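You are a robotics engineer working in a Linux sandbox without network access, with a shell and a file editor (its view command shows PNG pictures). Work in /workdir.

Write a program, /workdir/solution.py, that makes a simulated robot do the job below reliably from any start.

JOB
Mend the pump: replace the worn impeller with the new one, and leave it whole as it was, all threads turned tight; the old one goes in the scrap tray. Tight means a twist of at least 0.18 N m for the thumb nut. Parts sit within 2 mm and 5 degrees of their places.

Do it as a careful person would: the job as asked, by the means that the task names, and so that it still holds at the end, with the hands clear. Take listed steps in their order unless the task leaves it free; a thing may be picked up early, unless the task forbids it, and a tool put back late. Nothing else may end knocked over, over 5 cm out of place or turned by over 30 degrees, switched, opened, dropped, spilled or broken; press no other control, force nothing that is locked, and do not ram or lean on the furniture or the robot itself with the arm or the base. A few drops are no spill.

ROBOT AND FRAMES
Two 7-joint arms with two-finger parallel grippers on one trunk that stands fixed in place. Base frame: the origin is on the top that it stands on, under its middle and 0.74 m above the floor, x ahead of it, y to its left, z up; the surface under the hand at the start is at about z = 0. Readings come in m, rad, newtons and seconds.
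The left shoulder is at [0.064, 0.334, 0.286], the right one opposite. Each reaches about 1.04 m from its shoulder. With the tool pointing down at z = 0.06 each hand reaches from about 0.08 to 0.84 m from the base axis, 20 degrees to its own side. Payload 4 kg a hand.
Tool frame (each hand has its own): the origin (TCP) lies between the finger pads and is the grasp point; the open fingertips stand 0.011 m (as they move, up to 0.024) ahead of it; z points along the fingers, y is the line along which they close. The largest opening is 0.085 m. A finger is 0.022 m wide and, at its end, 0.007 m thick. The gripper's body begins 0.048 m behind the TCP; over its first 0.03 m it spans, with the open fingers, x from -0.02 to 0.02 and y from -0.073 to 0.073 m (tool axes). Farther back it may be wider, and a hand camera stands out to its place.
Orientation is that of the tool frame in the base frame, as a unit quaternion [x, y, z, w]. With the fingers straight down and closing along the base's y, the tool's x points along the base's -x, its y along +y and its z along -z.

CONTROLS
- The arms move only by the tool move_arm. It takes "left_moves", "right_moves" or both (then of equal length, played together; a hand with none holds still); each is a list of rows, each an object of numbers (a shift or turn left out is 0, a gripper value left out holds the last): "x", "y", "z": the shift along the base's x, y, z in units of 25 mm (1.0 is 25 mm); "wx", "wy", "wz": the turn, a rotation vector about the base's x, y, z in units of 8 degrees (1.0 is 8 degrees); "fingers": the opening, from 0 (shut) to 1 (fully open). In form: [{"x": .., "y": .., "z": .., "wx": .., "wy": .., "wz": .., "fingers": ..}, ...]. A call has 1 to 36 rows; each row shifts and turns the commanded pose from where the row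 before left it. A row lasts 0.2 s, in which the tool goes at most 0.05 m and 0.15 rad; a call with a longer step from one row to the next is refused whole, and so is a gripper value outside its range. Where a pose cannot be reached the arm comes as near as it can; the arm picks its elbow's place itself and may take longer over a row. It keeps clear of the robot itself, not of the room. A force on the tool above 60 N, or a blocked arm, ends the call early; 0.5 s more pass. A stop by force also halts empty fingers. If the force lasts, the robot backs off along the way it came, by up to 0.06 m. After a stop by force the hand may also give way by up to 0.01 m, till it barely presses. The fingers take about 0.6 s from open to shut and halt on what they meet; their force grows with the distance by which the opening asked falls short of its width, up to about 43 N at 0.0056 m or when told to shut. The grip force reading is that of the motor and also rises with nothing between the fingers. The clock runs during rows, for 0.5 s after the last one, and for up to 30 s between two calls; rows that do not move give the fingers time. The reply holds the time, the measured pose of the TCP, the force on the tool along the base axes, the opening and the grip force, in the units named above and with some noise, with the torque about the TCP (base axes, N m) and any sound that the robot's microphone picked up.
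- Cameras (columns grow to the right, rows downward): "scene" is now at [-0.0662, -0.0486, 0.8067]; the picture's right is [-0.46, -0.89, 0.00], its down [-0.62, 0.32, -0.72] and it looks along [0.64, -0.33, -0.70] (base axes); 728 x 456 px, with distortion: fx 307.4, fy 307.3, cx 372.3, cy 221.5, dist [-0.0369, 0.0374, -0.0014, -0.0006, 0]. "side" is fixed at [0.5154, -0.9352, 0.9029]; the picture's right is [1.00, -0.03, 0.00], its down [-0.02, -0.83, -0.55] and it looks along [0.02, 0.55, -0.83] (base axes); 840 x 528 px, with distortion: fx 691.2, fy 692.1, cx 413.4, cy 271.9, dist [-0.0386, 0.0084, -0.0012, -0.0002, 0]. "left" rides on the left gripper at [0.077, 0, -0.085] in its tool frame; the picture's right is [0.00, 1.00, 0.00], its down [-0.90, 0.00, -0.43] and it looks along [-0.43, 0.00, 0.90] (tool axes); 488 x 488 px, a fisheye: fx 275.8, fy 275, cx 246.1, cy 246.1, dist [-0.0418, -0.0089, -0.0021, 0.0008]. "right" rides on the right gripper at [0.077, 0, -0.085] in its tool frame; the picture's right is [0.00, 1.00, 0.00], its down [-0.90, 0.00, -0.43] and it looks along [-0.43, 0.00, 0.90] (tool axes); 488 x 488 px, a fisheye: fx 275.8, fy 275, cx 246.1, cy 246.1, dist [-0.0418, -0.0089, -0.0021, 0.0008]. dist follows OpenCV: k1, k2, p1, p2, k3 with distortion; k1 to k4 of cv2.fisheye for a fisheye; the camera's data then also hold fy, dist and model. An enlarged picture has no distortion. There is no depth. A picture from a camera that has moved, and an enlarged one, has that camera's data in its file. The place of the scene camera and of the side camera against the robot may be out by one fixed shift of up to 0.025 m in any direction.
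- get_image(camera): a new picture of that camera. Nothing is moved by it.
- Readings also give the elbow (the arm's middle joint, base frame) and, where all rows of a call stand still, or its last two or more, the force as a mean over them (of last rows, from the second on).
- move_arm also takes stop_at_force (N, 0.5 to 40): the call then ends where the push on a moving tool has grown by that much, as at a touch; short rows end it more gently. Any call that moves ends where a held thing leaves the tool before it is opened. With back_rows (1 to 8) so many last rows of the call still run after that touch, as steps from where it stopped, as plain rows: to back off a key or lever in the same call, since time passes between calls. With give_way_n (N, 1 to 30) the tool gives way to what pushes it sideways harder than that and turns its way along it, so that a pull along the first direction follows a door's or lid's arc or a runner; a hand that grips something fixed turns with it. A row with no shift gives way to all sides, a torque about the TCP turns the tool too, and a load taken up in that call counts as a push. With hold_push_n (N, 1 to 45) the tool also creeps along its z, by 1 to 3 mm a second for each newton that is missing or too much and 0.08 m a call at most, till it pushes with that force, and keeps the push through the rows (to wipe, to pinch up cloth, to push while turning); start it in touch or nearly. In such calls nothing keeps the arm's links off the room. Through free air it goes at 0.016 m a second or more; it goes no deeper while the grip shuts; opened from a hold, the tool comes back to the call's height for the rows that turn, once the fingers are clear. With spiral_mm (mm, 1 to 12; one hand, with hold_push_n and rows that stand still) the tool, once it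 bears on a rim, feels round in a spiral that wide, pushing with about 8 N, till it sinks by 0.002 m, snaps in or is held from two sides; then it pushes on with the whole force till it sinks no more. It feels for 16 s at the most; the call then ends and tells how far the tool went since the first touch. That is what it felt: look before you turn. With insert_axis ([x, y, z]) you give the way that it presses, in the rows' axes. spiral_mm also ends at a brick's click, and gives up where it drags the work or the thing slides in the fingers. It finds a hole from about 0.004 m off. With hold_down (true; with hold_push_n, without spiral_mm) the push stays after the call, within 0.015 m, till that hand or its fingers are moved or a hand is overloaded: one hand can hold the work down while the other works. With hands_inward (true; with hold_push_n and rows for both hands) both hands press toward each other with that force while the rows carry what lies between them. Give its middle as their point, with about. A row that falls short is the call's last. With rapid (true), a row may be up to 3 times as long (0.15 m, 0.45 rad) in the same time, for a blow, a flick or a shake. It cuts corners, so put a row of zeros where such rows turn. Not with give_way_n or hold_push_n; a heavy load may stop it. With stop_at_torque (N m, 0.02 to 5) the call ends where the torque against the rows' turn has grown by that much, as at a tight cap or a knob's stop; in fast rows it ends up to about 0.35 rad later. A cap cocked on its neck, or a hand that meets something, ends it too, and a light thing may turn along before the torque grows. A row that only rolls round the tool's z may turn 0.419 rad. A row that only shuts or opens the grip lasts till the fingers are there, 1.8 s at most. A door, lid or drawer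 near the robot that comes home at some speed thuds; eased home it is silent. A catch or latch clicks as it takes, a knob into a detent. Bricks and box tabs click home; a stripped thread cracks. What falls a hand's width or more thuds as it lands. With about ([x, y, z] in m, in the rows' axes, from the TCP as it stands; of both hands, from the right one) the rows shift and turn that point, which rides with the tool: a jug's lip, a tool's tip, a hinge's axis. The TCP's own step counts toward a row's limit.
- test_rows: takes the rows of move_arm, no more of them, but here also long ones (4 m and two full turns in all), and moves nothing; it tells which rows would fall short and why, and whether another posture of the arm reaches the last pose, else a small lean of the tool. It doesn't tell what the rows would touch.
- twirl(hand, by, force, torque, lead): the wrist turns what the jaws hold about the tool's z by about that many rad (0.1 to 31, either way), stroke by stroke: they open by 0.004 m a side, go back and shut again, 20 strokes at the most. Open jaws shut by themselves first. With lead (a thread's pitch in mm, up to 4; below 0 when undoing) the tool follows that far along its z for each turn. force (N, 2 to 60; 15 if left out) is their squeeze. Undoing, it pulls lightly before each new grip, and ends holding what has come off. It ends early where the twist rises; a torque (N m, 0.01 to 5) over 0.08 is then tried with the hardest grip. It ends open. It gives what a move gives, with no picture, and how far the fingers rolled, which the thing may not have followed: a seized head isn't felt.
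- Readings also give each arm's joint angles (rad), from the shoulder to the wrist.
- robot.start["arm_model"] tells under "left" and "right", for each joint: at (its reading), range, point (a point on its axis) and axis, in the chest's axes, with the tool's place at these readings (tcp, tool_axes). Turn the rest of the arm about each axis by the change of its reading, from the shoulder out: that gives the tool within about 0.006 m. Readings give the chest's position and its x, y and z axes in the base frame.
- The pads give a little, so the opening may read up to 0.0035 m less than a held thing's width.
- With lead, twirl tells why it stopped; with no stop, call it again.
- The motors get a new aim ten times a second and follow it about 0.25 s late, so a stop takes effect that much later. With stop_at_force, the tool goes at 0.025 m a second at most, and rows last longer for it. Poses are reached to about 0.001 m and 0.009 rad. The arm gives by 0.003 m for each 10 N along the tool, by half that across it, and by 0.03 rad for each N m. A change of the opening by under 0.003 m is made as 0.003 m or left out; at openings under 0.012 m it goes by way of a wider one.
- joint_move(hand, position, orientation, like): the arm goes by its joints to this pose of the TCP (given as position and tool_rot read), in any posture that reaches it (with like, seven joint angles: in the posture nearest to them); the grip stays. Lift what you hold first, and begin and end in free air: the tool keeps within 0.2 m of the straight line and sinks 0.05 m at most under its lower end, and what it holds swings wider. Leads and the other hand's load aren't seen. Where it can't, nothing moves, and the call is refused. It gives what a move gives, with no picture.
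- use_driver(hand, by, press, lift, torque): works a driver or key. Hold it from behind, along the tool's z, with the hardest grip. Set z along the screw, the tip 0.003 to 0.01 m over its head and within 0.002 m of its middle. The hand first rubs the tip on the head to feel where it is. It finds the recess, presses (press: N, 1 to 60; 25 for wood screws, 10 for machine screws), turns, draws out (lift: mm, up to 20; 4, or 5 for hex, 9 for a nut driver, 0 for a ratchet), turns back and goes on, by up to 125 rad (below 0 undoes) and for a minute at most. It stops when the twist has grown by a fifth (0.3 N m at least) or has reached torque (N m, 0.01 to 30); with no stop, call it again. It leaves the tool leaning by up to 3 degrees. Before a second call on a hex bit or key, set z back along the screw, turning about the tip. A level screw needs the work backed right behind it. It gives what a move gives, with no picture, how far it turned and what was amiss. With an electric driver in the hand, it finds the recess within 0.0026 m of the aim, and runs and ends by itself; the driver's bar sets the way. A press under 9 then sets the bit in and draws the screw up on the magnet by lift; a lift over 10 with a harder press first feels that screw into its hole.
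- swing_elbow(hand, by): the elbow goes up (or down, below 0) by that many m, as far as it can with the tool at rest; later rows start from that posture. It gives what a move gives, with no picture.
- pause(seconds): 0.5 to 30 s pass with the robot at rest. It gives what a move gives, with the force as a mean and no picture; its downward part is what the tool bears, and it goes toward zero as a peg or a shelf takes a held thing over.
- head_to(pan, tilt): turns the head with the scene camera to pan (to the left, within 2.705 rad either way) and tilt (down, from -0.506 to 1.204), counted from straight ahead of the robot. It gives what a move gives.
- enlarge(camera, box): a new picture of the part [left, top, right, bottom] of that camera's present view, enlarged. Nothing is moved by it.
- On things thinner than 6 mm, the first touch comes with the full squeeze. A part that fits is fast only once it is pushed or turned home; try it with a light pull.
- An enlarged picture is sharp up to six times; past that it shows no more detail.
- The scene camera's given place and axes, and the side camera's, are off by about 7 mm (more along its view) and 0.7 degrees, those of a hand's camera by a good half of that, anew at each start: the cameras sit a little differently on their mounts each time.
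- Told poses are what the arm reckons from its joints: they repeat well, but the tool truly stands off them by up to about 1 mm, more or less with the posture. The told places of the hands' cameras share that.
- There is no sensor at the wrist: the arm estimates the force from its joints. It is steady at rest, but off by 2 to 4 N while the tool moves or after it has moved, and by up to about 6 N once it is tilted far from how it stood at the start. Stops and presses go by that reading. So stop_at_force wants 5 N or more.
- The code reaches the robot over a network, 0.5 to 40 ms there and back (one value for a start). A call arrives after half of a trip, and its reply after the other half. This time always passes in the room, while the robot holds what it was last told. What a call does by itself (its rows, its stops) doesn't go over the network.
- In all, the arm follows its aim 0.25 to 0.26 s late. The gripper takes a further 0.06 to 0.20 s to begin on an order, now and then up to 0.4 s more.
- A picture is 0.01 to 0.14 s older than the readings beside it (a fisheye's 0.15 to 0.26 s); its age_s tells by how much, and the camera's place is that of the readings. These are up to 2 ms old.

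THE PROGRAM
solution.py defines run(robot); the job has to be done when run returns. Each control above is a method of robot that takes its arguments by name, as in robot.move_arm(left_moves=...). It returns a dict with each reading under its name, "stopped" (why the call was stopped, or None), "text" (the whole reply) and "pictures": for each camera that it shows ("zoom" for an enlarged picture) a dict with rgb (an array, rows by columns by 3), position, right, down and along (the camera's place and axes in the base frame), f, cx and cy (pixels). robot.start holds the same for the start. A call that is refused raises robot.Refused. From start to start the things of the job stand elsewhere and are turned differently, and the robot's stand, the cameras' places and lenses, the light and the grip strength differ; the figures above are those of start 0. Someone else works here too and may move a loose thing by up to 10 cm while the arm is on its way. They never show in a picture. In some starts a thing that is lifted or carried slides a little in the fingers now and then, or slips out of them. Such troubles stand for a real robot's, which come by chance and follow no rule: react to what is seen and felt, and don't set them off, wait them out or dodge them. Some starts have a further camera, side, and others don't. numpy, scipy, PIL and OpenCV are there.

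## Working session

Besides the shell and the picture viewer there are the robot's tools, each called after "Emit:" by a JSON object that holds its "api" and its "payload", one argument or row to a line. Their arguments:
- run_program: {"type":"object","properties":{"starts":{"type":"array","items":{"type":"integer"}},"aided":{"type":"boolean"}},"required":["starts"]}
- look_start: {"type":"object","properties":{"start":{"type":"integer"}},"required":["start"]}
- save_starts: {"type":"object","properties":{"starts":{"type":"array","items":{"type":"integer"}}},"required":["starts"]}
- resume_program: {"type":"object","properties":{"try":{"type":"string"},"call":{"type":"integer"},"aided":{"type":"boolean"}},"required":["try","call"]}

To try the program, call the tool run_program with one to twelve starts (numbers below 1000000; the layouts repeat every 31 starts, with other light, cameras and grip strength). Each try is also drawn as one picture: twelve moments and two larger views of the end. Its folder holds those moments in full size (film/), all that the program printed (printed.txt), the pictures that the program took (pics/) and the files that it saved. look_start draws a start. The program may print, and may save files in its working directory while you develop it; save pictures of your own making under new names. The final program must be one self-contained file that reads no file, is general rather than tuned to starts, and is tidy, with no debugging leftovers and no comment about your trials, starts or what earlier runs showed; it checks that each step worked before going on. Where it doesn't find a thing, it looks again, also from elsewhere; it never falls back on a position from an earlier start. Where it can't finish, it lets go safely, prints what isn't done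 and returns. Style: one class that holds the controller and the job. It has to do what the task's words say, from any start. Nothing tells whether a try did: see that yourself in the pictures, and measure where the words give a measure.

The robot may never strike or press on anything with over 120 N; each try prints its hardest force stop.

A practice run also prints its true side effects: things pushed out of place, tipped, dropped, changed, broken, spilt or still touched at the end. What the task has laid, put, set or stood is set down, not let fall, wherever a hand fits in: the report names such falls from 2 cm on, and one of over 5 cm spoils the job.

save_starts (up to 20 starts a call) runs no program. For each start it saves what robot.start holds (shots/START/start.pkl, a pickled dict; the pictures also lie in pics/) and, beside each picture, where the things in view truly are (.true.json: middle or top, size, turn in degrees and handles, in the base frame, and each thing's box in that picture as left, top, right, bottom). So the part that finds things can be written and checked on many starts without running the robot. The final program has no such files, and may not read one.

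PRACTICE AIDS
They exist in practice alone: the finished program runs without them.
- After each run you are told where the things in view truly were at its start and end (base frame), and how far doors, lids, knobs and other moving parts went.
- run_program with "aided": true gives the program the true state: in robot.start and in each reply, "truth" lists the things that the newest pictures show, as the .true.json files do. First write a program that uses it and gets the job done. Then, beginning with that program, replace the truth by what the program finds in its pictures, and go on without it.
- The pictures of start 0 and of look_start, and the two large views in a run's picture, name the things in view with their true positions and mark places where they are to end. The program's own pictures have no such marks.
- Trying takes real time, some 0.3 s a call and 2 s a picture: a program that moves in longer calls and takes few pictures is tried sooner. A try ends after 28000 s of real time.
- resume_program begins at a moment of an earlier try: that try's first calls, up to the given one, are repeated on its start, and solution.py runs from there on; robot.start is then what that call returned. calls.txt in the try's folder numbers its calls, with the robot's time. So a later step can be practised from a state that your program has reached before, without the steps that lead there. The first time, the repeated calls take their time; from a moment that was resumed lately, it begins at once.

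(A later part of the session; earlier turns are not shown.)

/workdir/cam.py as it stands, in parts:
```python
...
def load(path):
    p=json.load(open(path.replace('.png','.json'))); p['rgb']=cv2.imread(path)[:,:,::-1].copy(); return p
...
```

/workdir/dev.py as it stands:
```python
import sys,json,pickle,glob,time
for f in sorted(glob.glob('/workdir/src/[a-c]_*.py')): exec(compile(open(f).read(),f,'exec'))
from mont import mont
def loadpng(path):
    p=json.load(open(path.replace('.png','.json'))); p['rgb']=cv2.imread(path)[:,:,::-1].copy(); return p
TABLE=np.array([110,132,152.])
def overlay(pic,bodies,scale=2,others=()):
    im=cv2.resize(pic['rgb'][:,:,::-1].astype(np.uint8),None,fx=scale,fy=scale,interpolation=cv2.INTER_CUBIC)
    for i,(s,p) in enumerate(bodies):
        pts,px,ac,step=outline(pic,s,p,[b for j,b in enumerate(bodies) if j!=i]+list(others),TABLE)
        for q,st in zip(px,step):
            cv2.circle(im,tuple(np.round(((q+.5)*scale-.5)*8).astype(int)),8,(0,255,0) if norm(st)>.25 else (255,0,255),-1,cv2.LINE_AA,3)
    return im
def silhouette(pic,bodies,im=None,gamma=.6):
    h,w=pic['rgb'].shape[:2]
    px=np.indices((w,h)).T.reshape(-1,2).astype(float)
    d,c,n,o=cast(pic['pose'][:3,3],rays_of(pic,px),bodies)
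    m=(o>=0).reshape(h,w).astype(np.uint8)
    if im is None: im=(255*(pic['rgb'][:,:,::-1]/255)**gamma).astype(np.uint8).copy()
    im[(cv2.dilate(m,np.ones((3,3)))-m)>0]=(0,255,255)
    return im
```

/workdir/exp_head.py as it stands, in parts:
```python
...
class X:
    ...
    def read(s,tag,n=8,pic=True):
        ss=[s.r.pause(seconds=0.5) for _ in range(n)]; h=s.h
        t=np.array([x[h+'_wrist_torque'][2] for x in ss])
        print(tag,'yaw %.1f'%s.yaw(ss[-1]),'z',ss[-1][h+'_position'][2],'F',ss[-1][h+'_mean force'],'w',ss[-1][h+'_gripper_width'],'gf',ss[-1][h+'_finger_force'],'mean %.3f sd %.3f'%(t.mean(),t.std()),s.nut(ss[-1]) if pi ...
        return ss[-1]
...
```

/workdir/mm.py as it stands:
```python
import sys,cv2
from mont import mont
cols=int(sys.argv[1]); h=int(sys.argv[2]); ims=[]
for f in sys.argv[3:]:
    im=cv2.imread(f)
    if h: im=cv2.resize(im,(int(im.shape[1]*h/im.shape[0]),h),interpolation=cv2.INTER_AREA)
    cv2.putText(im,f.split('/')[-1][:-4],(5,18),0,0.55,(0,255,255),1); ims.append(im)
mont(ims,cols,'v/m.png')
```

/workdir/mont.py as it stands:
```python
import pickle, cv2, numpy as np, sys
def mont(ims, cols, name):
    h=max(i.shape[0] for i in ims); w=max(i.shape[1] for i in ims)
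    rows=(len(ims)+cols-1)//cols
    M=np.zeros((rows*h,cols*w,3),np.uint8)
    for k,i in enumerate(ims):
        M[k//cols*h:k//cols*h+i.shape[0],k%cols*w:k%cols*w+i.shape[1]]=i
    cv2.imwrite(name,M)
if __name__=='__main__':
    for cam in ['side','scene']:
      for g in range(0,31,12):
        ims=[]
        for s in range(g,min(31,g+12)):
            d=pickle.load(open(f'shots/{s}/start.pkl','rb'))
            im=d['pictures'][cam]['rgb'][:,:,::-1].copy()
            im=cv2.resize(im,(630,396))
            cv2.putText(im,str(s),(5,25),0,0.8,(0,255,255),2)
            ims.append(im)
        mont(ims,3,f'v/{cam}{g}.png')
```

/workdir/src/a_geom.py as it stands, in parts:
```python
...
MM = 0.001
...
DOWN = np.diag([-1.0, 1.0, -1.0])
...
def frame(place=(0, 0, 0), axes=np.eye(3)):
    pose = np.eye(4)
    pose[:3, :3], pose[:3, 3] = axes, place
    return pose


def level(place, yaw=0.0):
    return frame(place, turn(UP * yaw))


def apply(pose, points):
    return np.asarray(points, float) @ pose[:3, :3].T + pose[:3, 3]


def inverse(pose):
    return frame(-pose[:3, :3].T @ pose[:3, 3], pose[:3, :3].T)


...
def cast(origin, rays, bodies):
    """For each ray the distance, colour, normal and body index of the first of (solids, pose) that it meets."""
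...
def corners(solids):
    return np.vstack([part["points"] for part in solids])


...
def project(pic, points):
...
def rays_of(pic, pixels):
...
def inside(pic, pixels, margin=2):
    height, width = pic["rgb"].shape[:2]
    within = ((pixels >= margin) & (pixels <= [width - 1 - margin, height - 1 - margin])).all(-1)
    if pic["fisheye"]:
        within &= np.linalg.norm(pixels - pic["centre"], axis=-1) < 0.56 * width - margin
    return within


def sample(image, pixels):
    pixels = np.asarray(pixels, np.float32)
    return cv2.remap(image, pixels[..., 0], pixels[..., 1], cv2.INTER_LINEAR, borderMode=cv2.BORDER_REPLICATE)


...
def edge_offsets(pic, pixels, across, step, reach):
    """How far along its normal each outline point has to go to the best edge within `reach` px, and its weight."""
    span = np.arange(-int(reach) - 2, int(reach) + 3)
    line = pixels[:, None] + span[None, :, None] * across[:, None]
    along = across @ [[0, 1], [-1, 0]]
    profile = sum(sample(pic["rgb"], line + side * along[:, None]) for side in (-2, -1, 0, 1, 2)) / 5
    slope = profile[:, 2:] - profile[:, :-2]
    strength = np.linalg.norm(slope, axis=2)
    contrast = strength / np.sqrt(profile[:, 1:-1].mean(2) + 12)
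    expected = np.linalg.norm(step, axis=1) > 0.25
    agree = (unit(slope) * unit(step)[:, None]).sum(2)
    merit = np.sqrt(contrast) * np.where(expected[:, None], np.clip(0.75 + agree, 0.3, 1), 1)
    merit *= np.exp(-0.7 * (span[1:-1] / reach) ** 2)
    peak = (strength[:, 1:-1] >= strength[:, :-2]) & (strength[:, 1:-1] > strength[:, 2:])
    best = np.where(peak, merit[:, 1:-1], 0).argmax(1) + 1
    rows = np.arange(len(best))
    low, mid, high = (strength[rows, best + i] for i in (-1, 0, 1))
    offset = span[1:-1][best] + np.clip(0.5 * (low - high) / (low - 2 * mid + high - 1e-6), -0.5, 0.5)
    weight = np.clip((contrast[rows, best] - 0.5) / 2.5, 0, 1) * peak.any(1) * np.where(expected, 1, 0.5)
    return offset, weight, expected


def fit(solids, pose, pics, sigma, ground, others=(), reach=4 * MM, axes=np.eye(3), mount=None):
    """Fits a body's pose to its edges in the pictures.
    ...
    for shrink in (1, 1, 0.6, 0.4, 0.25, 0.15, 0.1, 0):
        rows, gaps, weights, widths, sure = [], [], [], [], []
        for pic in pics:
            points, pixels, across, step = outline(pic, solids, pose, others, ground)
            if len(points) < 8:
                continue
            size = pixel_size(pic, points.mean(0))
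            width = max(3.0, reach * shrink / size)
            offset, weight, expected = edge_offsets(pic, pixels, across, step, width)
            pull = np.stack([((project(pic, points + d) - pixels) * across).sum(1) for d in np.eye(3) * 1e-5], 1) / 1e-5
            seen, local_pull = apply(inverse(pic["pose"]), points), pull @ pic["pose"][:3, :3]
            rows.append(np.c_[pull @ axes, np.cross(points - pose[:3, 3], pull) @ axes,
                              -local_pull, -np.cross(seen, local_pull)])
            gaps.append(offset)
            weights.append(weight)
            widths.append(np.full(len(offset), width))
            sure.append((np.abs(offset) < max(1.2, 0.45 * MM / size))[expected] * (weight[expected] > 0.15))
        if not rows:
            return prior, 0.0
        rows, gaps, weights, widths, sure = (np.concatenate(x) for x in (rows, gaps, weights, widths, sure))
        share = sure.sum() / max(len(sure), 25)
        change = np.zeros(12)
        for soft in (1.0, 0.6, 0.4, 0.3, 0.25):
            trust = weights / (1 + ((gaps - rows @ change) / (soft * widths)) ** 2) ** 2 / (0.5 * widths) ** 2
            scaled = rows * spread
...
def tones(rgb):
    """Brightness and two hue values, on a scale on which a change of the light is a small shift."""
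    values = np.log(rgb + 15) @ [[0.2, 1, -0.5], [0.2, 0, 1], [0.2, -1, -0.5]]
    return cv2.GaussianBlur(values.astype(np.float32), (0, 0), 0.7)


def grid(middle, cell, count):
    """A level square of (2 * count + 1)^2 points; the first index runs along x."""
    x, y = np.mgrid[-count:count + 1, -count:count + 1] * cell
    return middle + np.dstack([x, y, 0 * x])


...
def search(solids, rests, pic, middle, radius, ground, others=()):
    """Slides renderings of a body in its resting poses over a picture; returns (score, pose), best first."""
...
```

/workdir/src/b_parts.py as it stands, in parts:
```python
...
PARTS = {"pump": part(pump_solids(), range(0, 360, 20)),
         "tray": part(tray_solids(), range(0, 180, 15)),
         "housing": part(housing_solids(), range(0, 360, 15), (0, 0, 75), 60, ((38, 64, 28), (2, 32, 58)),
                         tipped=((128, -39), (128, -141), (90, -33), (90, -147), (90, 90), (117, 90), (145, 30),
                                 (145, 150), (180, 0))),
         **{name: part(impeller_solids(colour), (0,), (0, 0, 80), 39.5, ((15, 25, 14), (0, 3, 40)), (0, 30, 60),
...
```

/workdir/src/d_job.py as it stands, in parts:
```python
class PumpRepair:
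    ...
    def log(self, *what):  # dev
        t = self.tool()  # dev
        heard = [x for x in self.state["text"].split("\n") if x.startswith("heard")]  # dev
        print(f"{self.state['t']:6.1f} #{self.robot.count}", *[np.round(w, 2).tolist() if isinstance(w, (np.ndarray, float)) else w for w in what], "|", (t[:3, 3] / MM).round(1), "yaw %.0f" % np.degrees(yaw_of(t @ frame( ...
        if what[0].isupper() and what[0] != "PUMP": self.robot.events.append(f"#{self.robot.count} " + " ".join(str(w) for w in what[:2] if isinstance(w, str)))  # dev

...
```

```bash
cd /workdir && cut -c1-330 runs/024_start10/trace.txt | head -22; cut -c1-200 runs/024_start10/log.txt | head -20; ls runs/023_start10/pics | head -3; python3 mm.py 3 488 runs/023_start10/f0350.jpg runs/023_start10/f0361.jpg runs/023_start10/f0363.jpg
```

```text
344 pause 0  t 486.2 [0.5597, -0.487, 0.1786] F [1.3, -1.5, 0.3] T [0.19, 0.34, -0.17] w 0.0387 gf 0.1 q [-0.855, 0.934, -1.194, 1.389, 0.88, 1.403, 0.859] [] 
345 move_arm 1 {'z': 0.1} t 486.9 [0.5598, -0.4871, 0.1821] F [1.4, -0.8, 0.0] T [0.16, 0.32, -0.22] w 0.039 gf 0.0 q [-0.855, 0.929, -1.196, 1.386, 0.876, 1.408, 0.862] [] 
346 move_arm 9 {'wx': -0.03, 'wy': -0.06, 'wz': -2.83} t 490.1 [0.5598, -0.4863, 0.1817] F [2.9, -1.0, 3.2] T [0.15, 0.42, -0.13] w 0.0387 gf 0.0 q [0.367, 1.009, 1.459, 1.442, -0.979, 1.532, -1.326] [] 
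347 move_arm 5 {'x': -1.02, 'y': 0.89, 'wx': 0.03, 'wy': -0.02} t 491.8 [0.4311, -0.3756, 0.1812] F [1.8, -1.6, 1.2] T [0.25, 0.25, -0.14] w 0.039 gf 0.0 q [0.819, 0.873, 1.669, 1.965, -0.888, 1.393, -1.241] [] 
348 move_arm 4 {'z': -1.12} t 493.2 [0.4312, -0.3761, 0.0691] F [0.0, -1.8, 1.4] T [0.14, 0.21, -0.06] w 0.0387 gf 0.0 q [0.717, 1.035, 1.443, 2.1, -1.147, 1.213, -1.091] [] 
349 move_arm 1 {'fingers': 0.46} t 493.9 [0.4314, -0.3759, 0.0696] F [0.0, -1.8, 1.4] T [0.14, 0.2, -0.05] w 0.039 gf 0.1 q [0.717, 1.035, 1.443, 2.101, -1.147, 1.211, -1.091] [] 
350 pause 0  t 494.9 [0.4314, -0.3759, 0.0696] F [0.1, -1.8, 1.4] T [0.14, 0.22, -0.05] w 0.039 gf 0.1 q [0.717, 1.035, 1.443, 2.101, -1.147, 1.211, -1.091] [] 
352 move_arm 1 {'z': -0.98} t 496.1 [0.4309, -0.3761, 0.045] F [1.9, -2.1, 3.0] T [0.22, 0.23, 0.02] w 0.0387 gf 0.0 q [0.695, 1.072, 1.388, 2.119, -1.211, 1.176, -1.056] [] 
353 move_arm 1 {'fingers': 0.44} t 496.8 [0.431, -0.376, 0.0455] F [1.9, -2.1, 2.8] T [0.21, 0.25, 0.03] w 0.039 gf 0.1 q [0.695, 1.072, 1.388, 2.119, -1.211, 1.176, -1.056] [] 
354 move_arm 5 {'z': -0.16} t 498.3 [0.4316, -0.3758, 0.0248] F [0.7, -1.3, 1.1] T [0.16, 0.24, -0.01] w 0.0387 gf 0.1 q [0.679, 1.115, 1.353, 2.128, -1.272, 1.162, -1.026] [] 
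355 move_arm 1 {'fingers': 0.0} t 499.4 [0.4316, -0.3759, 0.0247] F [0.7, -1.4, 1.1] T [0.17, 0.23, -0.01] w 0.0253 gf 46.0 q [0.679, 1.117, 1.353, 2.128, -1.272, 1.162, -1.025] [] 
356 move_arm 2 {'z': 0.4} t 500.3 [0.4313, -0.3755, 0.0443] F [1.8, -1.3, -1.2] T [-0.01, 0.25, -0.2] w 0.0253 gf 46.7 q [0.696, 1.077, 1.388, 2.119, -1.215, 1.178, -1.054] [] 
357 move_arm 7 {'z': 0.78} t 502.2 [0.4314, -0.3758, 0.1813] F [0.9, -1.1, 0.4] T [0.06, 0.21, -0.15] w 0.0253 gf 46.5 q [0.817, 0.864, 1.658, 1.962, -0.88, 1.384, -1.25] [] 
358 move_arm 8 {'wz': 2.81} t 504.6 [0.4314, -0.3762, 0.1811] F [1.1, -0.7, 0.6] T [-0.05, 0.17, -0.17] w 0.0 gf 36.5 q [-0.311, 0.321, -0.241, 1.93, 0.105, 0.897, 0.229] ['heard: thud'] stopped in row 7 (right hand): the held thing left the tool; the commanded pose is now the
359 move_arm 1 {'fingers': 0.43} t 505.7 [0.4314, -0.3762, 0.1811] F [0.9, -1.5, 0.8] T [0.11, 0.17, -0.09] w 0.0368 gf 0.0 q [-0.309, 0.321, -0.237, 1.93, 0.103, 0.897, 0.229] [] 
360 move_arm 2 {'z': 0.6} t 506.6 [0.4308, -0.3761, 0.2111] F [1.1, -1.8, 0.1] T [0.06, 0.23, 0.02] w 0.0368 gf 0.0 q [-0.316, 0.276, -0.243, 1.88, 0.086, 0.991, 0.246] [] 
361 move_arm 1 {} t 507.3 [0.4308, -0.3761, 0.2112] F [1.0, -1.8, 0.3] T [0.07, 0.21, 0.02] w 0.0368 gf 0.0 q [-0.316, 0.276, -0.243, 1.878, 0.086, 0.993, 0.246] [] 
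362 move_arm 7 {'wx': 0.01, 'wy': -0.02, 'wz': -2.63} t 509.8 [0.4319, -0.3756, 0.2118] F [2.0, 0.1, 1.4] T [-0.09, 0.43, -0.09] w 0.0368 gf 0.2 q [0.853, 0.689, 1.571, 1.911, -0.716, 1.302, -1.424] [] 
363 move_arm 2 {'x': 0.01, 'z': 1.18, 'wx': 0.02, 'wy': 0.01} t 510.7 [0.431, -0.3765, 0.2705] F [2.6, -1.5, 0.3] T [0.13, 0.43, -0.07] w 0.0368 gf 0.2 q [0.895, 0.613, 1.646, 1.789, -0.621, 1.436, -1.494] [] 
364 move_arm 1 {} t 511.4 [0.431, -0.3763, 0.2698] F [2.7, -1.7, 0.2] T [0.14, 0.44, -0.08] w 0.0368 gf 0.0 q [0.892, 0.614, 1.644, 1.789, -0.621, 1.436, -1.494] [] 
365 move_arm 1 {'fingers': 1.0} t 512.5 [0.4311, -0.3763, 0.2697] F [2.7, -1.7, 0.2] T [0.16, 0.44, -0.08] w 0.0851 gf 0.1 q [0.892, 0.614, 1.644, 1.789, -0.621, 1.436, -1.494] [] 
366 pause 0  t 513.5 [0.4311, -0.3763, 0.2697] F [2.7, -1.8, 0.2] T [0.16, 0.44, -0.07] w 0.0851 gf 0.0 q [0.892, 0.614, 1.644, 1.789, -0.621, 1.436, -1.494] [] 
=== STEP 6 call 344
 486.2 #344 grasp first nut 0 50.399994 | [ 559.7 -487.   178.6] yaw -111 F [ 1.3 -1.5  0.3] Tz -0.17 w 38.7 j7 0.859 el [ 0.27 -0.59  0.54] 
 494.9 #351 sight first nut [[-169.1  -11.1    0.1] tilt 0.1 yaw 177.0] 0.98 [0.98] | [ 431.4 -375.9   69.6] yaw 45 F [ 0.1 -1.8  1.4] Tz -0.05 w 39.0 j7 -1.091 el [ 0.34 -0.1   0.5 ] 
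 499.4 #355 grip first nut | [ 431.6 -375.9   24.7] yaw 45 F [ 0.7 -1.4  1.1] Tz -0.01 w 25.3 j7 -1.025 el [ 0.36 -0.1   0.46] 
 504.6 #358    . | [ 431.4 -376.2  181.1] yaw -168 F [ 1.1 -0.7  0.6] Tz -0.17 w 0.0 j7 0.229 el [ 0.18 -0.38  0.68] heard: thud stopped in row 7 (right hand): the held thing left the tool; the comman
 504.6 #358 SLIP first nut [[-168.9  -11.1  156.5] tilt 0.2 yaw -35.8] | [ 431.4 -376.2  181.1] yaw -168 F [ 1.1 -0.7  0.6] Tz -0.17 w 0.0 j7 0.229 el [ 0.18 -0.38  0.68] heard: thud stopped in row 7 
 513.5 #367 find first nut 0.76 [[-159.7   -4.7    0. ] tilt 0.0 yaw 45.0] | [ 431.1 -376.3  269.7] yaw 45 F [ 2.7 -1.8  0.2] Tz -0.07 w 85.1 j7 -1.494 el [ 0.23 -0.15  0.63] 
 515.4 #369 sight first nut [[-160.4   -4.5    0.2] tilt 0.0 yaw 32.2] 1.0 [1.0] | [ 431.1 -376.3  269.7] yaw 45 F [ 2.6 -1.7  0.2] Tz -0.08 w 85.1 j7 -1.494 el [ 0.23 -0.15  0.63] 
 515.4 #369 grasp first nut 0 42.387596 | [ 431.1 -376.3  269.7] yaw 45 F [ 2.6 -1.7  0.2] Tz -0.08 w 85.1 j7 -1.494 el [ 0.23 -0.15  0.63] 
 519.6 #373 sight first nut [[-160.7   -4.5    0.2] tilt 0.0 yaw 32.1] 0.97 [0.97] | [ 441.9 -378.2   70. ] yaw 45 F [ 2.  -1.3  0.6] Tz -0.07 w 39.7 j7 -1.208 el [ 0.33 -0.14  0.54] 
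 524.7 #377 grip first nut | [ 442.1 -377.1   24.9] yaw 45 F [ 0.9 -0.4  2.2] Tz -0.1 w 25.3 j7 -1.126 el [ 0.36 -0.14  0.51] 
 533.9 #384 seat [[-49.3 -14.1 109. ] tilt 0.0 yaw -0.1] 0.71 | [ 513.4 -462.9  159.9] yaw -135 F [ 2.6 -2.   4. ] Tz -0.08 w 25.3 j7 0.597 el [ 0.24 -0.52  0.62] 
Traceback (most recent call last):
  File "solution.py", line 1327, in run
    job.work(robot.restore(job))
    ~~~~~~~~^^^^^^^^^^^^^^^^^^^^
  File "solution.py", line 1319, in work
    self.persist(step, name)
    ~~~~~~~~~~~~^^^^^^^^^^^^
  File "solution.py", line 1305, in persist
000_left.json
000_left.png
000_right.json
```

View /workdir/v/m.png

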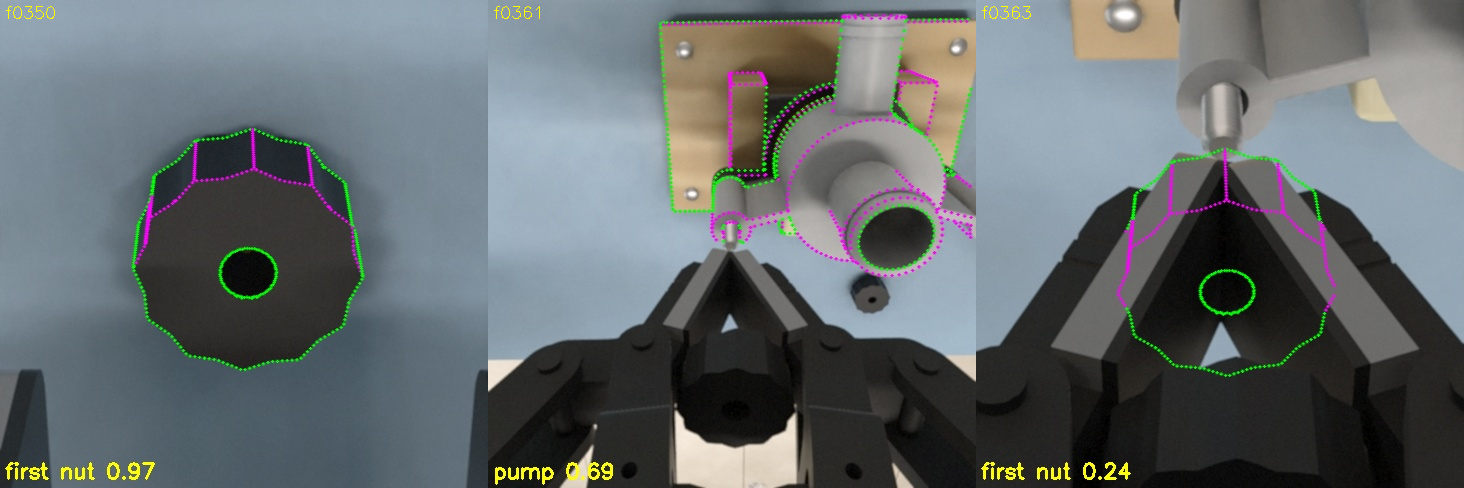

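```bash
cd /workdir && grep -h " held " runs/023_start*/printed.txt | grep -e '->' | python3 -c "
import sys,re,numpy as np
for l in sys.stdin:
    m=re.search(r'held (.*?) (\[.*?\]) -> (\[.*?\]) (\[.*?\]) ([\d.]+)',l)
    a,b,c=[np.array(eval(m.group(i))) for i in (2,3,4)]
    if np.abs(a-b).max()>1.5 or np.abs(c).max()>2: print(m.group(1),a,b,c,m.group(5))
"; grep -h -o "heard: [a-z, ]*" runs/023_start*/printed.txt | sort | uniq -c; grep -h -B2 "NOT ON" runs/023_start*/printed.txt | cut -c1-200
cat > solution.py <<'EOF'
import numpy as np
def run(robot):
    def show(tag,s): print(tag,s['t'],s['right_position'],s['right_elbow'],s['right_joint angles'],s['left_position'],s['left_elbow'],s['stopped'])
    s=robot.move_arm(right_moves=[{'x':.4,'z':-.6}]*10, left_moves=[{'x':-.5,'y':.5}]*10); show('m',s)
    r=robot.test_rows(right_moves=[{'wy':54/8}]); print({k:v for k,v in r.items() if k!='pictures'})
    r=robot.test_rows(right_moves=[{'wy':-54/8},{'z':-6},{'x':20}]); print(r['text'])
    r=robot.test_rows(right_moves=[{'wy':-5/8}]); print(r['text'])
    r=robot.test_rows(right_moves=[{'wz':-150/8}]); print(r['text'])
    s=robot.swing_elbow(hand='right',by=.3); show('up',s); print(s['text'][:300])
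    s=robot.swing_elbow(hand='right',by=.3); show('up',s); print(s['text'][:300])
    s=robot.move_arm(right_moves=[{'wz':180/8/8}]*8); show('roll',s)
    s=robot.swing_elbow(hand='right',by=.3); show('up',s)
    s=robot.move_arm(right_moves=[{'wz':-180/8/8}]*8); show('roll',s)
    s=robot.swing_elbow(hand='right',by=.3); show('up',s)
    robot.get_image(camera='side')
EOF
```

```text
second nut [-1.26 -0.67 24.87] [-2.93  0.03 25.06] [-0.07 -0.18] 1.0
worn impeller [-3.000e-02  1.500e-01  3.933e+01] [-0.53  0.15 38.99] [2.1  0.37] 0.86
new impeller [-0.36 -0.54 39.18] [-0.45  0.4  38.65] [ 3.72 -0.9 ] 0.9
second nut [-0.67 -0.34 25.03] [-2.370e+00 -1.000e-02  2.546e+01] [-0.1   0.02] 1.0
second nut [-0.  -0.  23.3] [-1.72  0.45 22.99] [-0.1   0.26] 1.0
new impeller [ 0.1  -1.64 39.79] [ 0.66  0.32 39.08] [1.   0.42] 0.98
first nut [-0.55 -0.68 24.58] [-1.55  0.37 21.11] [0.09 0.12] 0.99
new impeller [ 0.07  0.2  39.68] [ 0.15  0.11 38.28] [ 2.83 -0.39] 0.91
housing [-0.44 -0.39 59.19] [ 1.1   0.13 58.65] [-0.1   0.07] 0.83
second nut [-0.  -0.  23.8] [-1.81 -0.07 22.97] [-0.33 -0.22] 1.0
second nut [ 0.  -0.  23.8] [-1.77  0.38 24.08] [ 0.37 -0.17] 1.0
new impeller [ 0.06 -0.65 39.05] [ 0.2   0.41 39.01] [ 2.71 -0.39] 0.95
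     24 heard: pop 
     24 heard: snap 
 467.7 #332    . | [ 522.9 -451.5  140.4] yaw 45 F [ 0.9 -3.  -1. ] Tz 0.03 w 28.1 j7 -1.37 el [ 0.36 -0.21  0.56] stopped in row 25 (right hand): the force on the tool changed by as much as was asked
 467.7 #332 touch 5.89 | [ 522.9 -451.5  140.4] yaw 45 F [ 0.9 -3.  -1. ] Tz 0.03 w 28.1 j7 -1.37 el [ 0.36 -0.21  0.56] stopped in row 25 (right hand): the force on the tool changed by as much as was
 467.7 #332 NOT ON | [ 522.9 -451.5  140.4] yaw 45 F [ 0.9 -3.  -1. ] Tz 0.03 w 28.1 j7 -1.37 el [ 0.36 -0.21  0.56] stopped in row 25 (right hand): the force on the tool changed by as much as was ask
--
 655.8 #471    . | [ 548.9 -495.9  144.1] yaw -135 F [ 2.5  0.7 -1.6] Tz 0.05 w 25.9 j7 0.347 el [ 0.27 -0.64  0.48] stopped in row 6 (right hand): the force on the tool changed by as much as was aske
 655.8 #471 touch 4.41 | [ 548.9 -495.9  144.1] yaw -135 F [ 2.5  0.7 -1.6] Tz 0.05 w 25.9 j7 0.347 el [ 0.27 -0.64  0.48] stopped in row 6 (right hand): the force on the tool changed by as much as wa
 655.8 #471 NOT ON | [ 548.9 -495.9  144.1] yaw -135 F [ 2.5  0.7 -1.6] Tz 0.05 w 25.9 j7 0.347 el [ 0.27 -0.64  0.48] stopped in row 6 (right hand): the force on the tool changed by as much as was as
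--
 642.3 #459    . | [ 584.4 -462.5  147.7] yaw -135 F [0.2 0.2 2.2] Tz -0.05 w 25.9 j7 0.492 el [ 0.3  -0.55  0.55] stopped in row 6 (right hand): the force on the tool changed by as much as was asked;
 642.3 #459 touch 7.6 | [ 584.4 -462.5  147.7] yaw -135 F [0.2 0.2 2.2] Tz -0.05 w 25.9 j7 0.492 el [ 0.3  -0.55  0.55] stopped in row 6 (right hand): the force on the tool changed by as much as was a
 642.3 #459 NOT ON | [ 584.4 -462.5  147.7] yaw -135 F [0.2 0.2 2.2] Tz -0.05 w 25.9 j7 0.492 el [ 0.3  -0.55  0.55] stopped in row 6 (right hand): the force on the tool changed by as much as was aske
--
 474.4 #336    . | [ 557.  -489.3  174.4] yaw 45 F [ 4.1 -0.1 -2.8] Tz 0.15 w 28.2 j7 -1.525 el [ 0.35 -0.27  0.58] stopped in row 8 (right hand): the force on the tool changed by as much as was asked
 474.4 #336 touch 40.16 | [ 557.  -489.3  174.4] yaw 45 F [ 4.1 -0.1 -2.8] Tz 0.15 w 28.2 j7 -1.525 el [ 0.35 -0.27  0.58] stopped in row 8 (right hand): the force on the tool changed by as much as wa
 474.4 #336 NOT ON | [ 557.  -489.3  174.4] yaw 45 F [ 4.1 -0.1 -2.8] Tz 0.15 w 28.2 j7 -1.525 el [ 0.35 -0.27  0.58] stopped in row 8 (right hand): the force on the tool changed by as much as was ask
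--
 482.4 #344    . | [ 557.  -489.7  161.1] yaw 44 F [ 3.3 -1.1 -1.4] Tz 0.16 w 28.2 j7 -1.518 el [ 0.36 -0.27  0.58] stopped in row 15 (right hand): the force on the tool changed by as much as was aske
 482.4 #344 touch 26.82 | [ 557.  -489.7  161.1] yaw 44 F [ 3.3 -1.1 -1.4] Tz 0.16 w 28.2 j7 -1.518 el [ 0.36 -0.27  0.58] stopped in row 15 (right hand): the force on the tool changed by as much as w
 482.4 #344 NOT ON | [ 557.  -489.7  161.1] yaw 44 F [ 3.3 -1.1 -1.4] Tz 0.16 w 28.2 j7 -1.518 el [ 0.36 -0.27  0.58] stopped in row 15 (right hand): the force on the tool changed by as much as was as
--
 524.1 #380    . | [ 511.5 -463.   143.1] yaw -135 F [ 1.7 -1.4 -1.6] Tz 0.06 w 25.0 j7 0.398 el [ 0.24 -0.58  0.57] stopped in row 5 (right hand): the force on the tool changed by as much as was aske
 524.1 #380 touch 6.93 | [ 511.5 -463.   143.1] yaw -135 F [ 1.7 -1.4 -1.6] Tz 0.06 w 25.0 j7 0.398 el [ 0.24 -0.58  0.57] stopped in row 5 (right hand): the force on the tool changed by as much as wa
 524.1 #380 NOT ON | [ 511.5 -463.   143.1] yaw -135 F [ 1.7 -1.4 -1.6] Tz 0.06 w 25.0 j7 0.398 el [ 0.24 -0.58  0.57] stopped in row 5 (right hand): the force on the tool changed by as much as was as
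```

Emit:
{"api": "run_program", "payload": {
  "starts": [0]
}}

```text
start 0: the program ran to its end; ended at 18 s after 12 calls; force stops 0; side effects: none; picture: runs/025_start0/film.png
truly, at the start (base frame, m): pump gasket middle [0.523, -0.453, 0.074], turned -45.0 degrees; pump housing middle [0.534, -0.442, 0.107], turned -45.0 degrees; new impeller middle [0.598, -0.39, 0.013], turned 108.0 degrees; thumb nut middle [0.478, -0.427, 0.116], turned -45.0 degrees; thumb nut middle [0.549, -0.498, 0.116], turned -45.0 degrees; scrap tray top [0.692, -0.515, 0.004], turned -46.0 degrees; scrap tray middle [0.692, -0.515, 0.013], turned -46.0 degrees; pump leaflet middle [0.777, -0.359, 0.133], turned -45.0 degrees
truly, at the end (base frame, m): pump gasket middle [0.523, -0.453, 0.074], turned -45.0 degrees; pump housing middle [0.534, -0.442, 0.107], turned -45.0 degrees; new impeller middle [0.598, -0.39, 0.013], turned 108.0 degrees; thumb nut middle [0.478, -0.427, 0.116], turned -45.0 degrees; thumb nut middle [0.549, -0.498, 0.116], turned -45.0 degrees; worn impeller middle [0.523, -0.453, 0.093], turned -45.0 degrees; scrap tray top [0.692, -0.515, 0.004], turned -46.0 degrees; scrap tray middle [0.692, -0.515, 0.013], turned -46.0 degrees; pump leaflet middle [0.777, -0.359, 0.133], turned -45.0 degrees
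m 2.7 [0.5333, -0.454, 0.2053] [0.3089, -0.258, 0.618] [0.312, 0.649, 0.967, 1.538, -0.553, 1.246, -2.405] [0.3304, 0.0637, 0.409] [0.1161, 0.2929, 0.701] None
{'stopped': None, 'text': 'right hand would fall short: row 1 (row 1: joint 6 at its end (1 is at the shoulder); short by 0.001 m and 0.297 rad; no clear posture reaches the last pose from here; it does with the tool turned by [0.0, -0.524, 0.0] rad about the base axes)', 'right hand would fall short': 'row 1 (row 1: joint 6 at its end (1 is at the shoulder); short by 0.001 m and 0.297 rad; no clear posture reaches the last pose from here; it does with the tool turned by [0.0, -0.524, 0.0] rad about the base axes)'}
every row is in reach
every row is in reach
right hand would fall short: row 1 (row 1: joint 6, 7 at its end (1 is at the shoulder); short by 0.001 m and 1.431 rad; another posture of the arm reaches the last pose)
up 5.2 [0.5333, -0.4539, 0.2058] [0.2629, -0.3681, 0.653] [-0.159, 0.51, 0.157, 1.518, -0.086, 1.117, -2.81] [0.3305, 0.0635, 0.409] [0.117, 0.293, 0.7008] None
t: 5.2
left_position: [0.3305, 0.0635, 0.409]
left_tool_rot: [0.0, 1.0, 0.0, 0.0]
left_ft_force: [1.1, -1.5, -0.6]
left_wrist_torque: [0.35, 0.36, 0.09]
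left_gripper_width: 0.0853
left_finger_force: 0.1
left_joint angles: [0.661, 0.162, -0.141, 1.354, 0.023, 1.627, 2.344]
left_elbow: [0.117, 0.293, 
up 6.0 [0.5333, -0.4538, 0.2058] [0.2629, -0.3681, 0.653] [-0.157, 0.51, 0.157, 1.518, -0.086, 1.117, -2.81] [0.3306, 0.0635, 0.4089] [0.117, 0.293, 0.7008] None
t: 6.0
left_position: [0.3306, 0.0635, 0.4089]
left_tool_rot: [0.0, 1.0, 0.0, 0.0]
left_ft_force: [1.1, -1.5, -0.6]
left_wrist_torque: [0.35, 0.36, 0.09]
left_gripper_width: 0.0853
left_finger_force: 0.0
left_joint angles: [0.661, 0.164, -0.141, 1.354, 0.023, 1.627, 2.342]
left_elbow: [0.117, 0.293,
roll 9.3 [0.5336, -0.4539, 0.2057] [0.26, -0.609, 0.5298] [-0.918, 0.967, -1.431, 1.484, 0.955, 1.504, -0.499] [0.3305, 0.0635, 0.409] [0.116, 0.293, 0.7011] None
up 12.0 [0.5334, -0.4536, 0.2059] [0.248, -0.439, 0.6459] [-0.499, 0.55, -0.386, 1.496, 0.218, 1.14, 0.073] [0.3306, 0.0635, 0.4089] [0.1169, 0.293, 0.701] None
roll 15.2 [0.5337, -0.4533, 0.2059] [0.3659, -0.1881, 0.537] [0.466, 0.915, 1.478, 1.539, -0.915, 1.517, -2.126] [0.3306, 0.0636, 0.4088] [0.1169, 0.293, 0.701] None
up 17.7 [0.5334, -0.4536, 0.2061] [0.2798, -0.3182, 0.645] [0.084, 0.543, 0.543, 1.527, -0.298, 1.152, -2.628] [0.3305, 0.0635, 0.409] [0.116, 0.2929, 0.7011] None
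```

```bash
cd /workdir && python3 - <<'EOF'
import re
s=open('src/a_geom.py').read()
s=s.replace('''    return offset, weight, expected
''','''    return offset, weight
''').replace('''            offset, weight, expected = edge_offsets''','''            offset, weight = edge_offsets''')
s=s.replace('''            sure.append((np.abs(offset) < max(1.2, 0.45 * MM / size))[expected] * (weight[expected] > 0.15))''','''            sure.append((np.abs(offset) < max(1.2, 0.45 * MM / size)) & (weight > 0.04))''')
s=s.replace('''def grid(middle, cell, count):''','''def likeness(solids, pose, pic, ground, others=()):
    """From -1 to 1: how far the picture has the body's colours, rather than those behind it, where it should show."""
    eye, box = pic["pose"][:3, 3], project(pic, apply(pose, corners(solids)))
    pixels = np.dstack(np.meshgrid(*np.linspace(box.min(0), box.max(0), 50).T)).reshape(-1, 2)
    pixels = pixels[inside(pic, pixels)]
    if len(pixels) < 100:
        return 0.0
    rays = rays_of(pic, pixels)
    front, back = cast(eye, rays, [(solids, pose)]), cast(eye, rays, [*others, *pic["own"]])
    back[1][back[3] < 0] = ground
    seen = tones(sample(pic["rgb"], pixels[None])[0])
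    errors = [(((seen - tones(hit[1]) + [0.1, 0, 0]) / [0.25, 0.08, 0.08]) ** 2).sum(1) for hit in (front, back)]
    votes = np.clip((errors[1] - errors[0]) / 2, -1, 1)[front[0] < back[0]]
    return votes.sum() / max(np.abs(votes).sum(), 100)


def grid(middle, cell, count):''')
s=s.replace('''    values = np.log(rgb + 15) @ [[0.2, 1, -0.5], [0.2, 0, 1], [0.2, -1, -0.5]]
    return cv2.GaussianBlur(values.astype(np.float32), (0, 0), 0.7)
''','''    values = (np.log(rgb + 15) @ [[0.2, 1, -0.5], [0.2, 0, 1], [0.2, -1, -0.5]]).astype(np.float32)
    return cv2.GaussianBlur(values, (0, 0), 0.7) if values.ndim == 3 else values
''')
open('src/a_geom.py','w').write(s)
EOF
cat > t5.py <<'EOF'
from dev import *
from collections import defaultdict
R=defaultdict(list)
for run in sorted(glob.glob('runs/023_start*')):
    for n in pickle.load(open(run+'/notes.pkl','rb')):
        pic=dict(n['pic'],rgb=n['pic']['rgb'].astype(np.float32))
        pose,share=n['best']; name=n['name']; S=n['solids']; g=n['ground']; o=n['others']
        tool=pic['own'][0][1]
        held=name in PARTS and name not in('pump','tray') and abs((inverse(tool)@pose)[2,3]-PARTS[name]['grip'])<.006 and pic['own'][0][0][0]['points'][:,1].min()*2<PARTS[name]['width']+.003
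        kind=name.split()[-1]+(' held' if held else ' high' if pose[2,3]>.05 else ' low')+(' '+name[:3] if 'imp' in name else '')
        def ev(p,sig=[8*MM,8*MM,MM/2,.004,.004,.15],reach=7*MM):
            p,s=fit(S,p,[pic],sig,g,o,reach=reach); return s,likeness(S,p,pic,g,o)
        a=ev(pose,[MM/2]*3+[.004]*3,MM)
        wrong=[]
        if name=='housing' and not held: wrong=[ev(pose@level((0,0,0),np.radians(x))) for x in (150,210)]
        elif 'nut' in name and not held: wrong=[ev(pose@frame((0,0,.014),DOWN))]
        elif 'imp' in name and not held: wrong=[ev(pose@frame((0,0,.025),DOWN))]
        w=max(wrong,key=lambda x:x[0]*x[1]) if wrong else (0,0)
        R[kind].append((*a,*w))
        if a[0]*a[1]<.5 or w[0]*w[1]>a[0]*a[1]-.1: print(run[-7:],n['n'],kind,np.round(a,2),np.round(w,2))
for k,v in sorted(R.items()):
    v=np.array(v); print(k,len(v),'share',np.percentile(v[:,0],[5,50,95]).round(2),'like',np.percentile(v[:,1],[5,50,95]).round(2),'| wrong',np.percentile(v[:,2],[50,95]).round(2),np.percentile(v[:,3],[50,95]).round(2))
EOF
python3 t5.py
```

```text
start10 252 housing low [0.67 0.34] [0.8  0.61]
start10 363 nut held [0.26 0.89] [0 0]
start10 445 nut high [ 0.25 -0.87] [ 0.17 -0.87]
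start10 448 nut high [ 0.35 -0.83] [ 0.38 -0.88]
start10 451 nut high [ 0.33 -0.64] [ 0.26 -0.67]
start10 454 nut high [ 0.44 -0.69] [ 0.31 -0.73]
start10 473 nut low [0.84 0.74] [0.71 0.79]
start10 480 nut low [0.98 0.66] [0.96 0.67]
start10 494 nut low [0.92 0.86] [0.86 0.94]
start10 500 nut low [0.97 0.75] [0.97 0.77]
start10 507 nut low [0.96 0.66] [0.93 0.68]
start10 520 nut low [0.87 0.84] [0.81 0.94]
start10 526 nut low [0.98 0.72] [0.97 0.73]
start10 533 nut low [0.96 0.65] [0.94 0.67]
start10 546 nut low [0.86 0.86] [0.79 0.95]
start10 552 nut low [0.99 0.76] [0.98 0.77]
start10 559 nut low [0.97 0.65] [0.95 0.66]
start10 573 nut low [0.83 0.77] [0.67 0.92]
start10 579 nut low [0.92 0.83] [0.86 0.94]
start10 585 nut low [0.95 0.66] [0.94 0.67]
start10 598 nut low [0.88 0.83] [0.81 0.94]
start10 604 nut low [0.97 0.73] [0.96 0.74]
start10 611 nut low [0.95 0.65] [0.94 0.67]
start10 624 nut low [0.88 0.85] [0.82 0.95]
start13 245 housing held [0.76 0.36] [0 0]
start13 251 housing low [0.79 0.54] [0.75 0.31]
start13 288 impeller low new [ 0.06 -1.  ] [ 0.15 -1.  ]
start13 337 housing low [0.68 0.3 ] [0.82 0.53]
start13 350 housing held [0.74 0.59] [0 0]
start13 358 housing high [0.72 0.57] [0.83 0.95]
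_start3 299 impeller low new [ 0.01 -1.  ] [ 0.05 -1.  ]
_start5 246 housing held [0.76 0.41] [0 0]
_start5 252 housing low [0.81 0.52] [0.71 0.32]
_start5 326 housing low [0.81 0.53] [0.69 0.3 ]
_start6 324 housing low [ 0.11 -0.92] [ 0.06 -1.  ]
_start8 246 housing held [0.78 0.55] [0 0]
housing held 27 share [0.73 0.77 0.82] like [0.45 0.91 0.94] | wrong [0. 0.] [0. 0.]
housing high 24 share [0.78 0.86 0.9 ] like [0.84 0.96 0.97] | wrong [0.71 0.75] [0.61 0.64]
housing low 28 share [0.68 0.82 0.86] like [0.31 0.73 0.86] | wrong [0.68 0.78] [0.45 0.54]
impeller held new 12 share [0.69 0.74 0.89] like [0.88 0.93 0.96] | wrong [0. 0.] [0. 0.]
impeller held wor 12 share [0.76 0.9  0.93] like [0.85 0.93 0.96] | wrong [0. 0.] [0. 0.]
impeller high new 12 share [0.93 0.98 0.99] like [0.98 1.   1.  ] | wrong [0.59 0.67] [0.57 0.6 ]
impeller high wor 12 share [0.88 0.9  0.92] like [0.98 0.98 0.99] | wrong [0.54 0.62] [0.62 0.66]
impeller low new 17 share [0.05 0.98 0.99] like [-1.    0.98  0.99] | wrong [0.33 0.46] [0.55 0.77]
impeller low wor 12 share [0.89 0.91 0.92] like [0.97 0.98 0.99] | wrong [0.38 0.52] [0.59 0.68]
nut held 50 share [0.87 0.94 0.98] like [0.63 0.92 0.98] | wrong [0. 0.] [0. 0.]
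nut high 76 share [0.76 0.96 0.99] like [0.46 0.91 0.95] | wrong [0.73 0.84] [0.29 0.32]
nut low 65 share [0.86 0.96 0.99] like [0.58 0.63 0.84] | wrong [0.72 0.96] [-0.01  0.94]
pump low 99 share [0.7  0.75 0.82] like [0.93 0.96 0.98] | wrong [0. 0.] [0. 0.]
tray low 13 share [0.57 0.64 0.76] like [0.93 0.95 0.97] | wrong [0. 0.] [0. 0.]
```

```bash
cd /workdir && cat > t6.py <<'EOF'
from dev import *
def votes_img(n,pose=None):
    pic=dict(n['pic'],rgb=n['pic']['rgb'].astype(np.float32)); solids=n['solids']; pose=n['best'][0] if pose is None else pose
    eye, box = pic["pose"][:3, 3], project(pic, apply(pose, corners(solids)))
    pixels = np.dstack(np.meshgrid(*np.linspace(box.min(0), box.max(0), 120).T)).reshape(-1, 2)
    rays = rays_of(pic, pixels)
    front, back = cast(eye, rays, [(solids, pose)]), cast(eye, rays, [*n['others'], *pic["own"]])
    back[1][back[3] < 0] = n['ground']
    rgb=sample(pic["rgb"], pixels[None])[0]
    seen = tones(rgb); m=front[0]<back[0]
    d=seen-tones(front[1]); up=front[2][:,2]>.7
    for tag,sel in (('top',m&up),('side',m&~up)):
        if sel.sum(): print(n['name'],tag,sel.sum(),np.percentile(d[sel],[10,50,90],axis=0).T.round(2).tolist())
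    t=seen-tones(back[1]); sel=(front[3]<0)&(back[3]<0)
    if sel.sum(): print('   table',np.percentile(t[sel],[10,50,90],axis=0).T.round(2).tolist(), tones(np.array([n['ground']])).round(2))
    return cv2.resize(rgb.reshape(120,120,3)[:,:,::-1].astype(np.uint8),None,fx=3,fy=3)
ims=[]
for run,ns in (('10',(133,350,480,252,322)),('13',(251,245,125,300)),('5',(252,246)),('9',(259,))):
    for n in pickle.load(open(f'runs/023_start{run}/notes.pkl','rb')):
        if n['n'] in ns: print(run,n['n']); ims.append(votes_img(n))
mont(ims,4,'v/m.png')
EOF
python3 t6.py
```

```text
10 133
first nut top 8556 [[-0.2, -0.08, -0.04], [-0.02, -0.0, 0.02], [-0.01, 0.0, 0.02]]
first nut side 2126 [[-0.25, -0.21, -0.02], [-0.35, -0.31, -0.27], [-0.0, 0.02, 0.03]]
   table [[-0.39, -0.31, -0.16], [-0.12, -0.07, -0.04], [0.01, 0.02, 0.04]] [[ 3.01 -0.19  0.01]]
10 252
housing top 4107 [[-0.15, -0.01, 0.09], [-0.24, 0.0, 0.02], [-0.0, 0.0, 0.02]]
housing side 1973 [[-0.24, -0.09, -0.01], [-0.24, -0.13, -0.03], [0.0, 0.01, 0.02]]
   table [[-0.27, -0.11, 0.03], [-0.07, -0.04, -0.01], [0.01, 0.02, 0.02]] [[ 3.01 -0.19  0.01]]
10 322
housing top 4170 [[-0.25, -0.03, 0.21], [-0.06, 0.01, 0.03], [-0.0, 0.0, 0.01]]
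housing side 1999 [[-0.5, -0.27, -0.08], [-0.2, -0.09, -0.0], [0.0, 0.01, 0.03]]
   table [[-0.32, -0.05, 0.09], [-0.06, -0.02, 0.01], [0.01, 0.01, 0.02]] [[ 3.01 -0.19  0.01]]
10 350
first nut top 8549 [[-0.26, -0.13, -0.08], [-0.02, -0.0, 0.02], [-0.01, 0.0, 0.02]]
first nut side 2128 [[-0.28, -0.23, -0.04], [-0.36, -0.31, -0.28], [0.0, 0.02, 0.03]]
   table [[-0.45, -0.38, -0.2], [-0.13, -0.07, -0.05], [0.01, 0.02, 0.04]] [[ 3.01 -0.19  0.01]]
10 480
first nut top 9212 [[-0.16, -0.02, 0.07], [-0.2, -0.01, 0.03], [-0.08, -0.0, 0.02]]
first nut side 1737 [[-0.62, 0.01, 0.17], [-0.59, -0.34, -0.29], [-0.28, 0.02, 0.04]]
   table [[-0.25, -0.12, -0.04], [-0.04, -0.03, -0.01], [0.01, 0.02, 0.02]] [[ 3.01 -0.19  0.01]]
13 125
first nut top 8595 [[-0.16, -0.04, 0.01], [0.02, 0.06, 0.09], [-0.03, -0.01, 0.02]]
first nut side 2011 [[-0.18, -0.13, 0.02], [-0.31, -0.27, -0.22], [-0.01, 0.01, 0.04]]
   table [[-0.41, -0.31, -0.15], [-0.08, -0.04, -0.01], [-0.01, -0.0, 0.01]] [[ 3.01 -0.15  0.02]]
13 245
housing top 3257 [[-0.34, -0.16, 0.01], [-0.11, 0.03, 0.05], [-0.01, -0.0, 0.02]]
housing side 2924 [[-0.35, -0.2, -0.1], [-0.16, -0.11, -0.03], [-0.0, 0.01, 0.02]]
   table [[-0.64, -0.11, 0.01], [-0.08, -0.04, 0.24], [-0.01, 0.0, 0.03]] [[ 3.01 -0.15  0.02]]
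13 251
housing top 4125 [[-0.25, -0.08, 0.03], [-0.07, 0.03, 0.05], [-0.01, -0.0, 0.01]]
housing side 2106 [[-0.36, -0.18, -0.1], [-0.17, -0.13, -0.03], [-0.01, 0.01, 0.02]]
   table [[-0.31, -0.13, -0.05], [-0.07, -0.03, 0.0], [-0.01, -0.0, 0.01]] [[ 3.01 -0.15  0.02]]
13 300
new impeller top 7884 [[-0.34, -0.11, -0.02], [-0.01, 0.03, 0.07], [-0.02, -0.01, 0.0]]
new impeller side 2906 [[-0.31, -0.22, -0.14], [-0.12, -0.02, 0.03], [-0.01, -0.01, 0.0]]
   table [[-0.73, -0.28, -0.13], [-0.18, -0.04, -0.01], [-0.02, -0.0, 0.01]] [[ 3.01 -0.15  0.02]]
5 246
housing top 3208 [[-0.38, -0.11, 0.07], [-0.15, 0.01, 0.03], [-0.0, 0.01, 0.04]]
housing side 2804 [[-0.25, -0.11, 0.01], [-0.14, -0.11, -0.04], [0.0, 0.01, 0.02]]
   table [[-0.15, -0.02, 0.08], [-0.1, -0.07, -0.03], [0.01, 0.02, 0.03]] [[ 2.99 -0.16  0.01]]
5 252
housing top 4097 [[-0.21, 0.06, 0.18], [-0.08, 0.01, 0.03], [-0.0, 0.01, 0.03]]
housing side 2107 [[-0.23, -0.06, 0.01], [-0.18, -0.13, -0.03], [0.0, 0.01, 0.02]]
   table [[-0.24, -0.06, 0.03], [-0.11, -0.06, -0.04], [0.01, 0.02, 0.03]] [[ 2.99 -0.16  0.01]]
9 259
housing top 4172 [[-0.1, 0.1, 0.2], [-0.06, 0.02, 0.03], [-0.01, 0.0, 0.01]]
housing side 1963 [[-0.15, 0.01, 0.09], [-0.14, -0.1, -0.02], [-0.0, 0.01, 0.01]]
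   table [[-0.21, -0.06, 0.01], [-0.06, -0.02, 0.0], [-0.0, 0.01, 0.02]] [[ 3.02 -0.19  0.02]]
```

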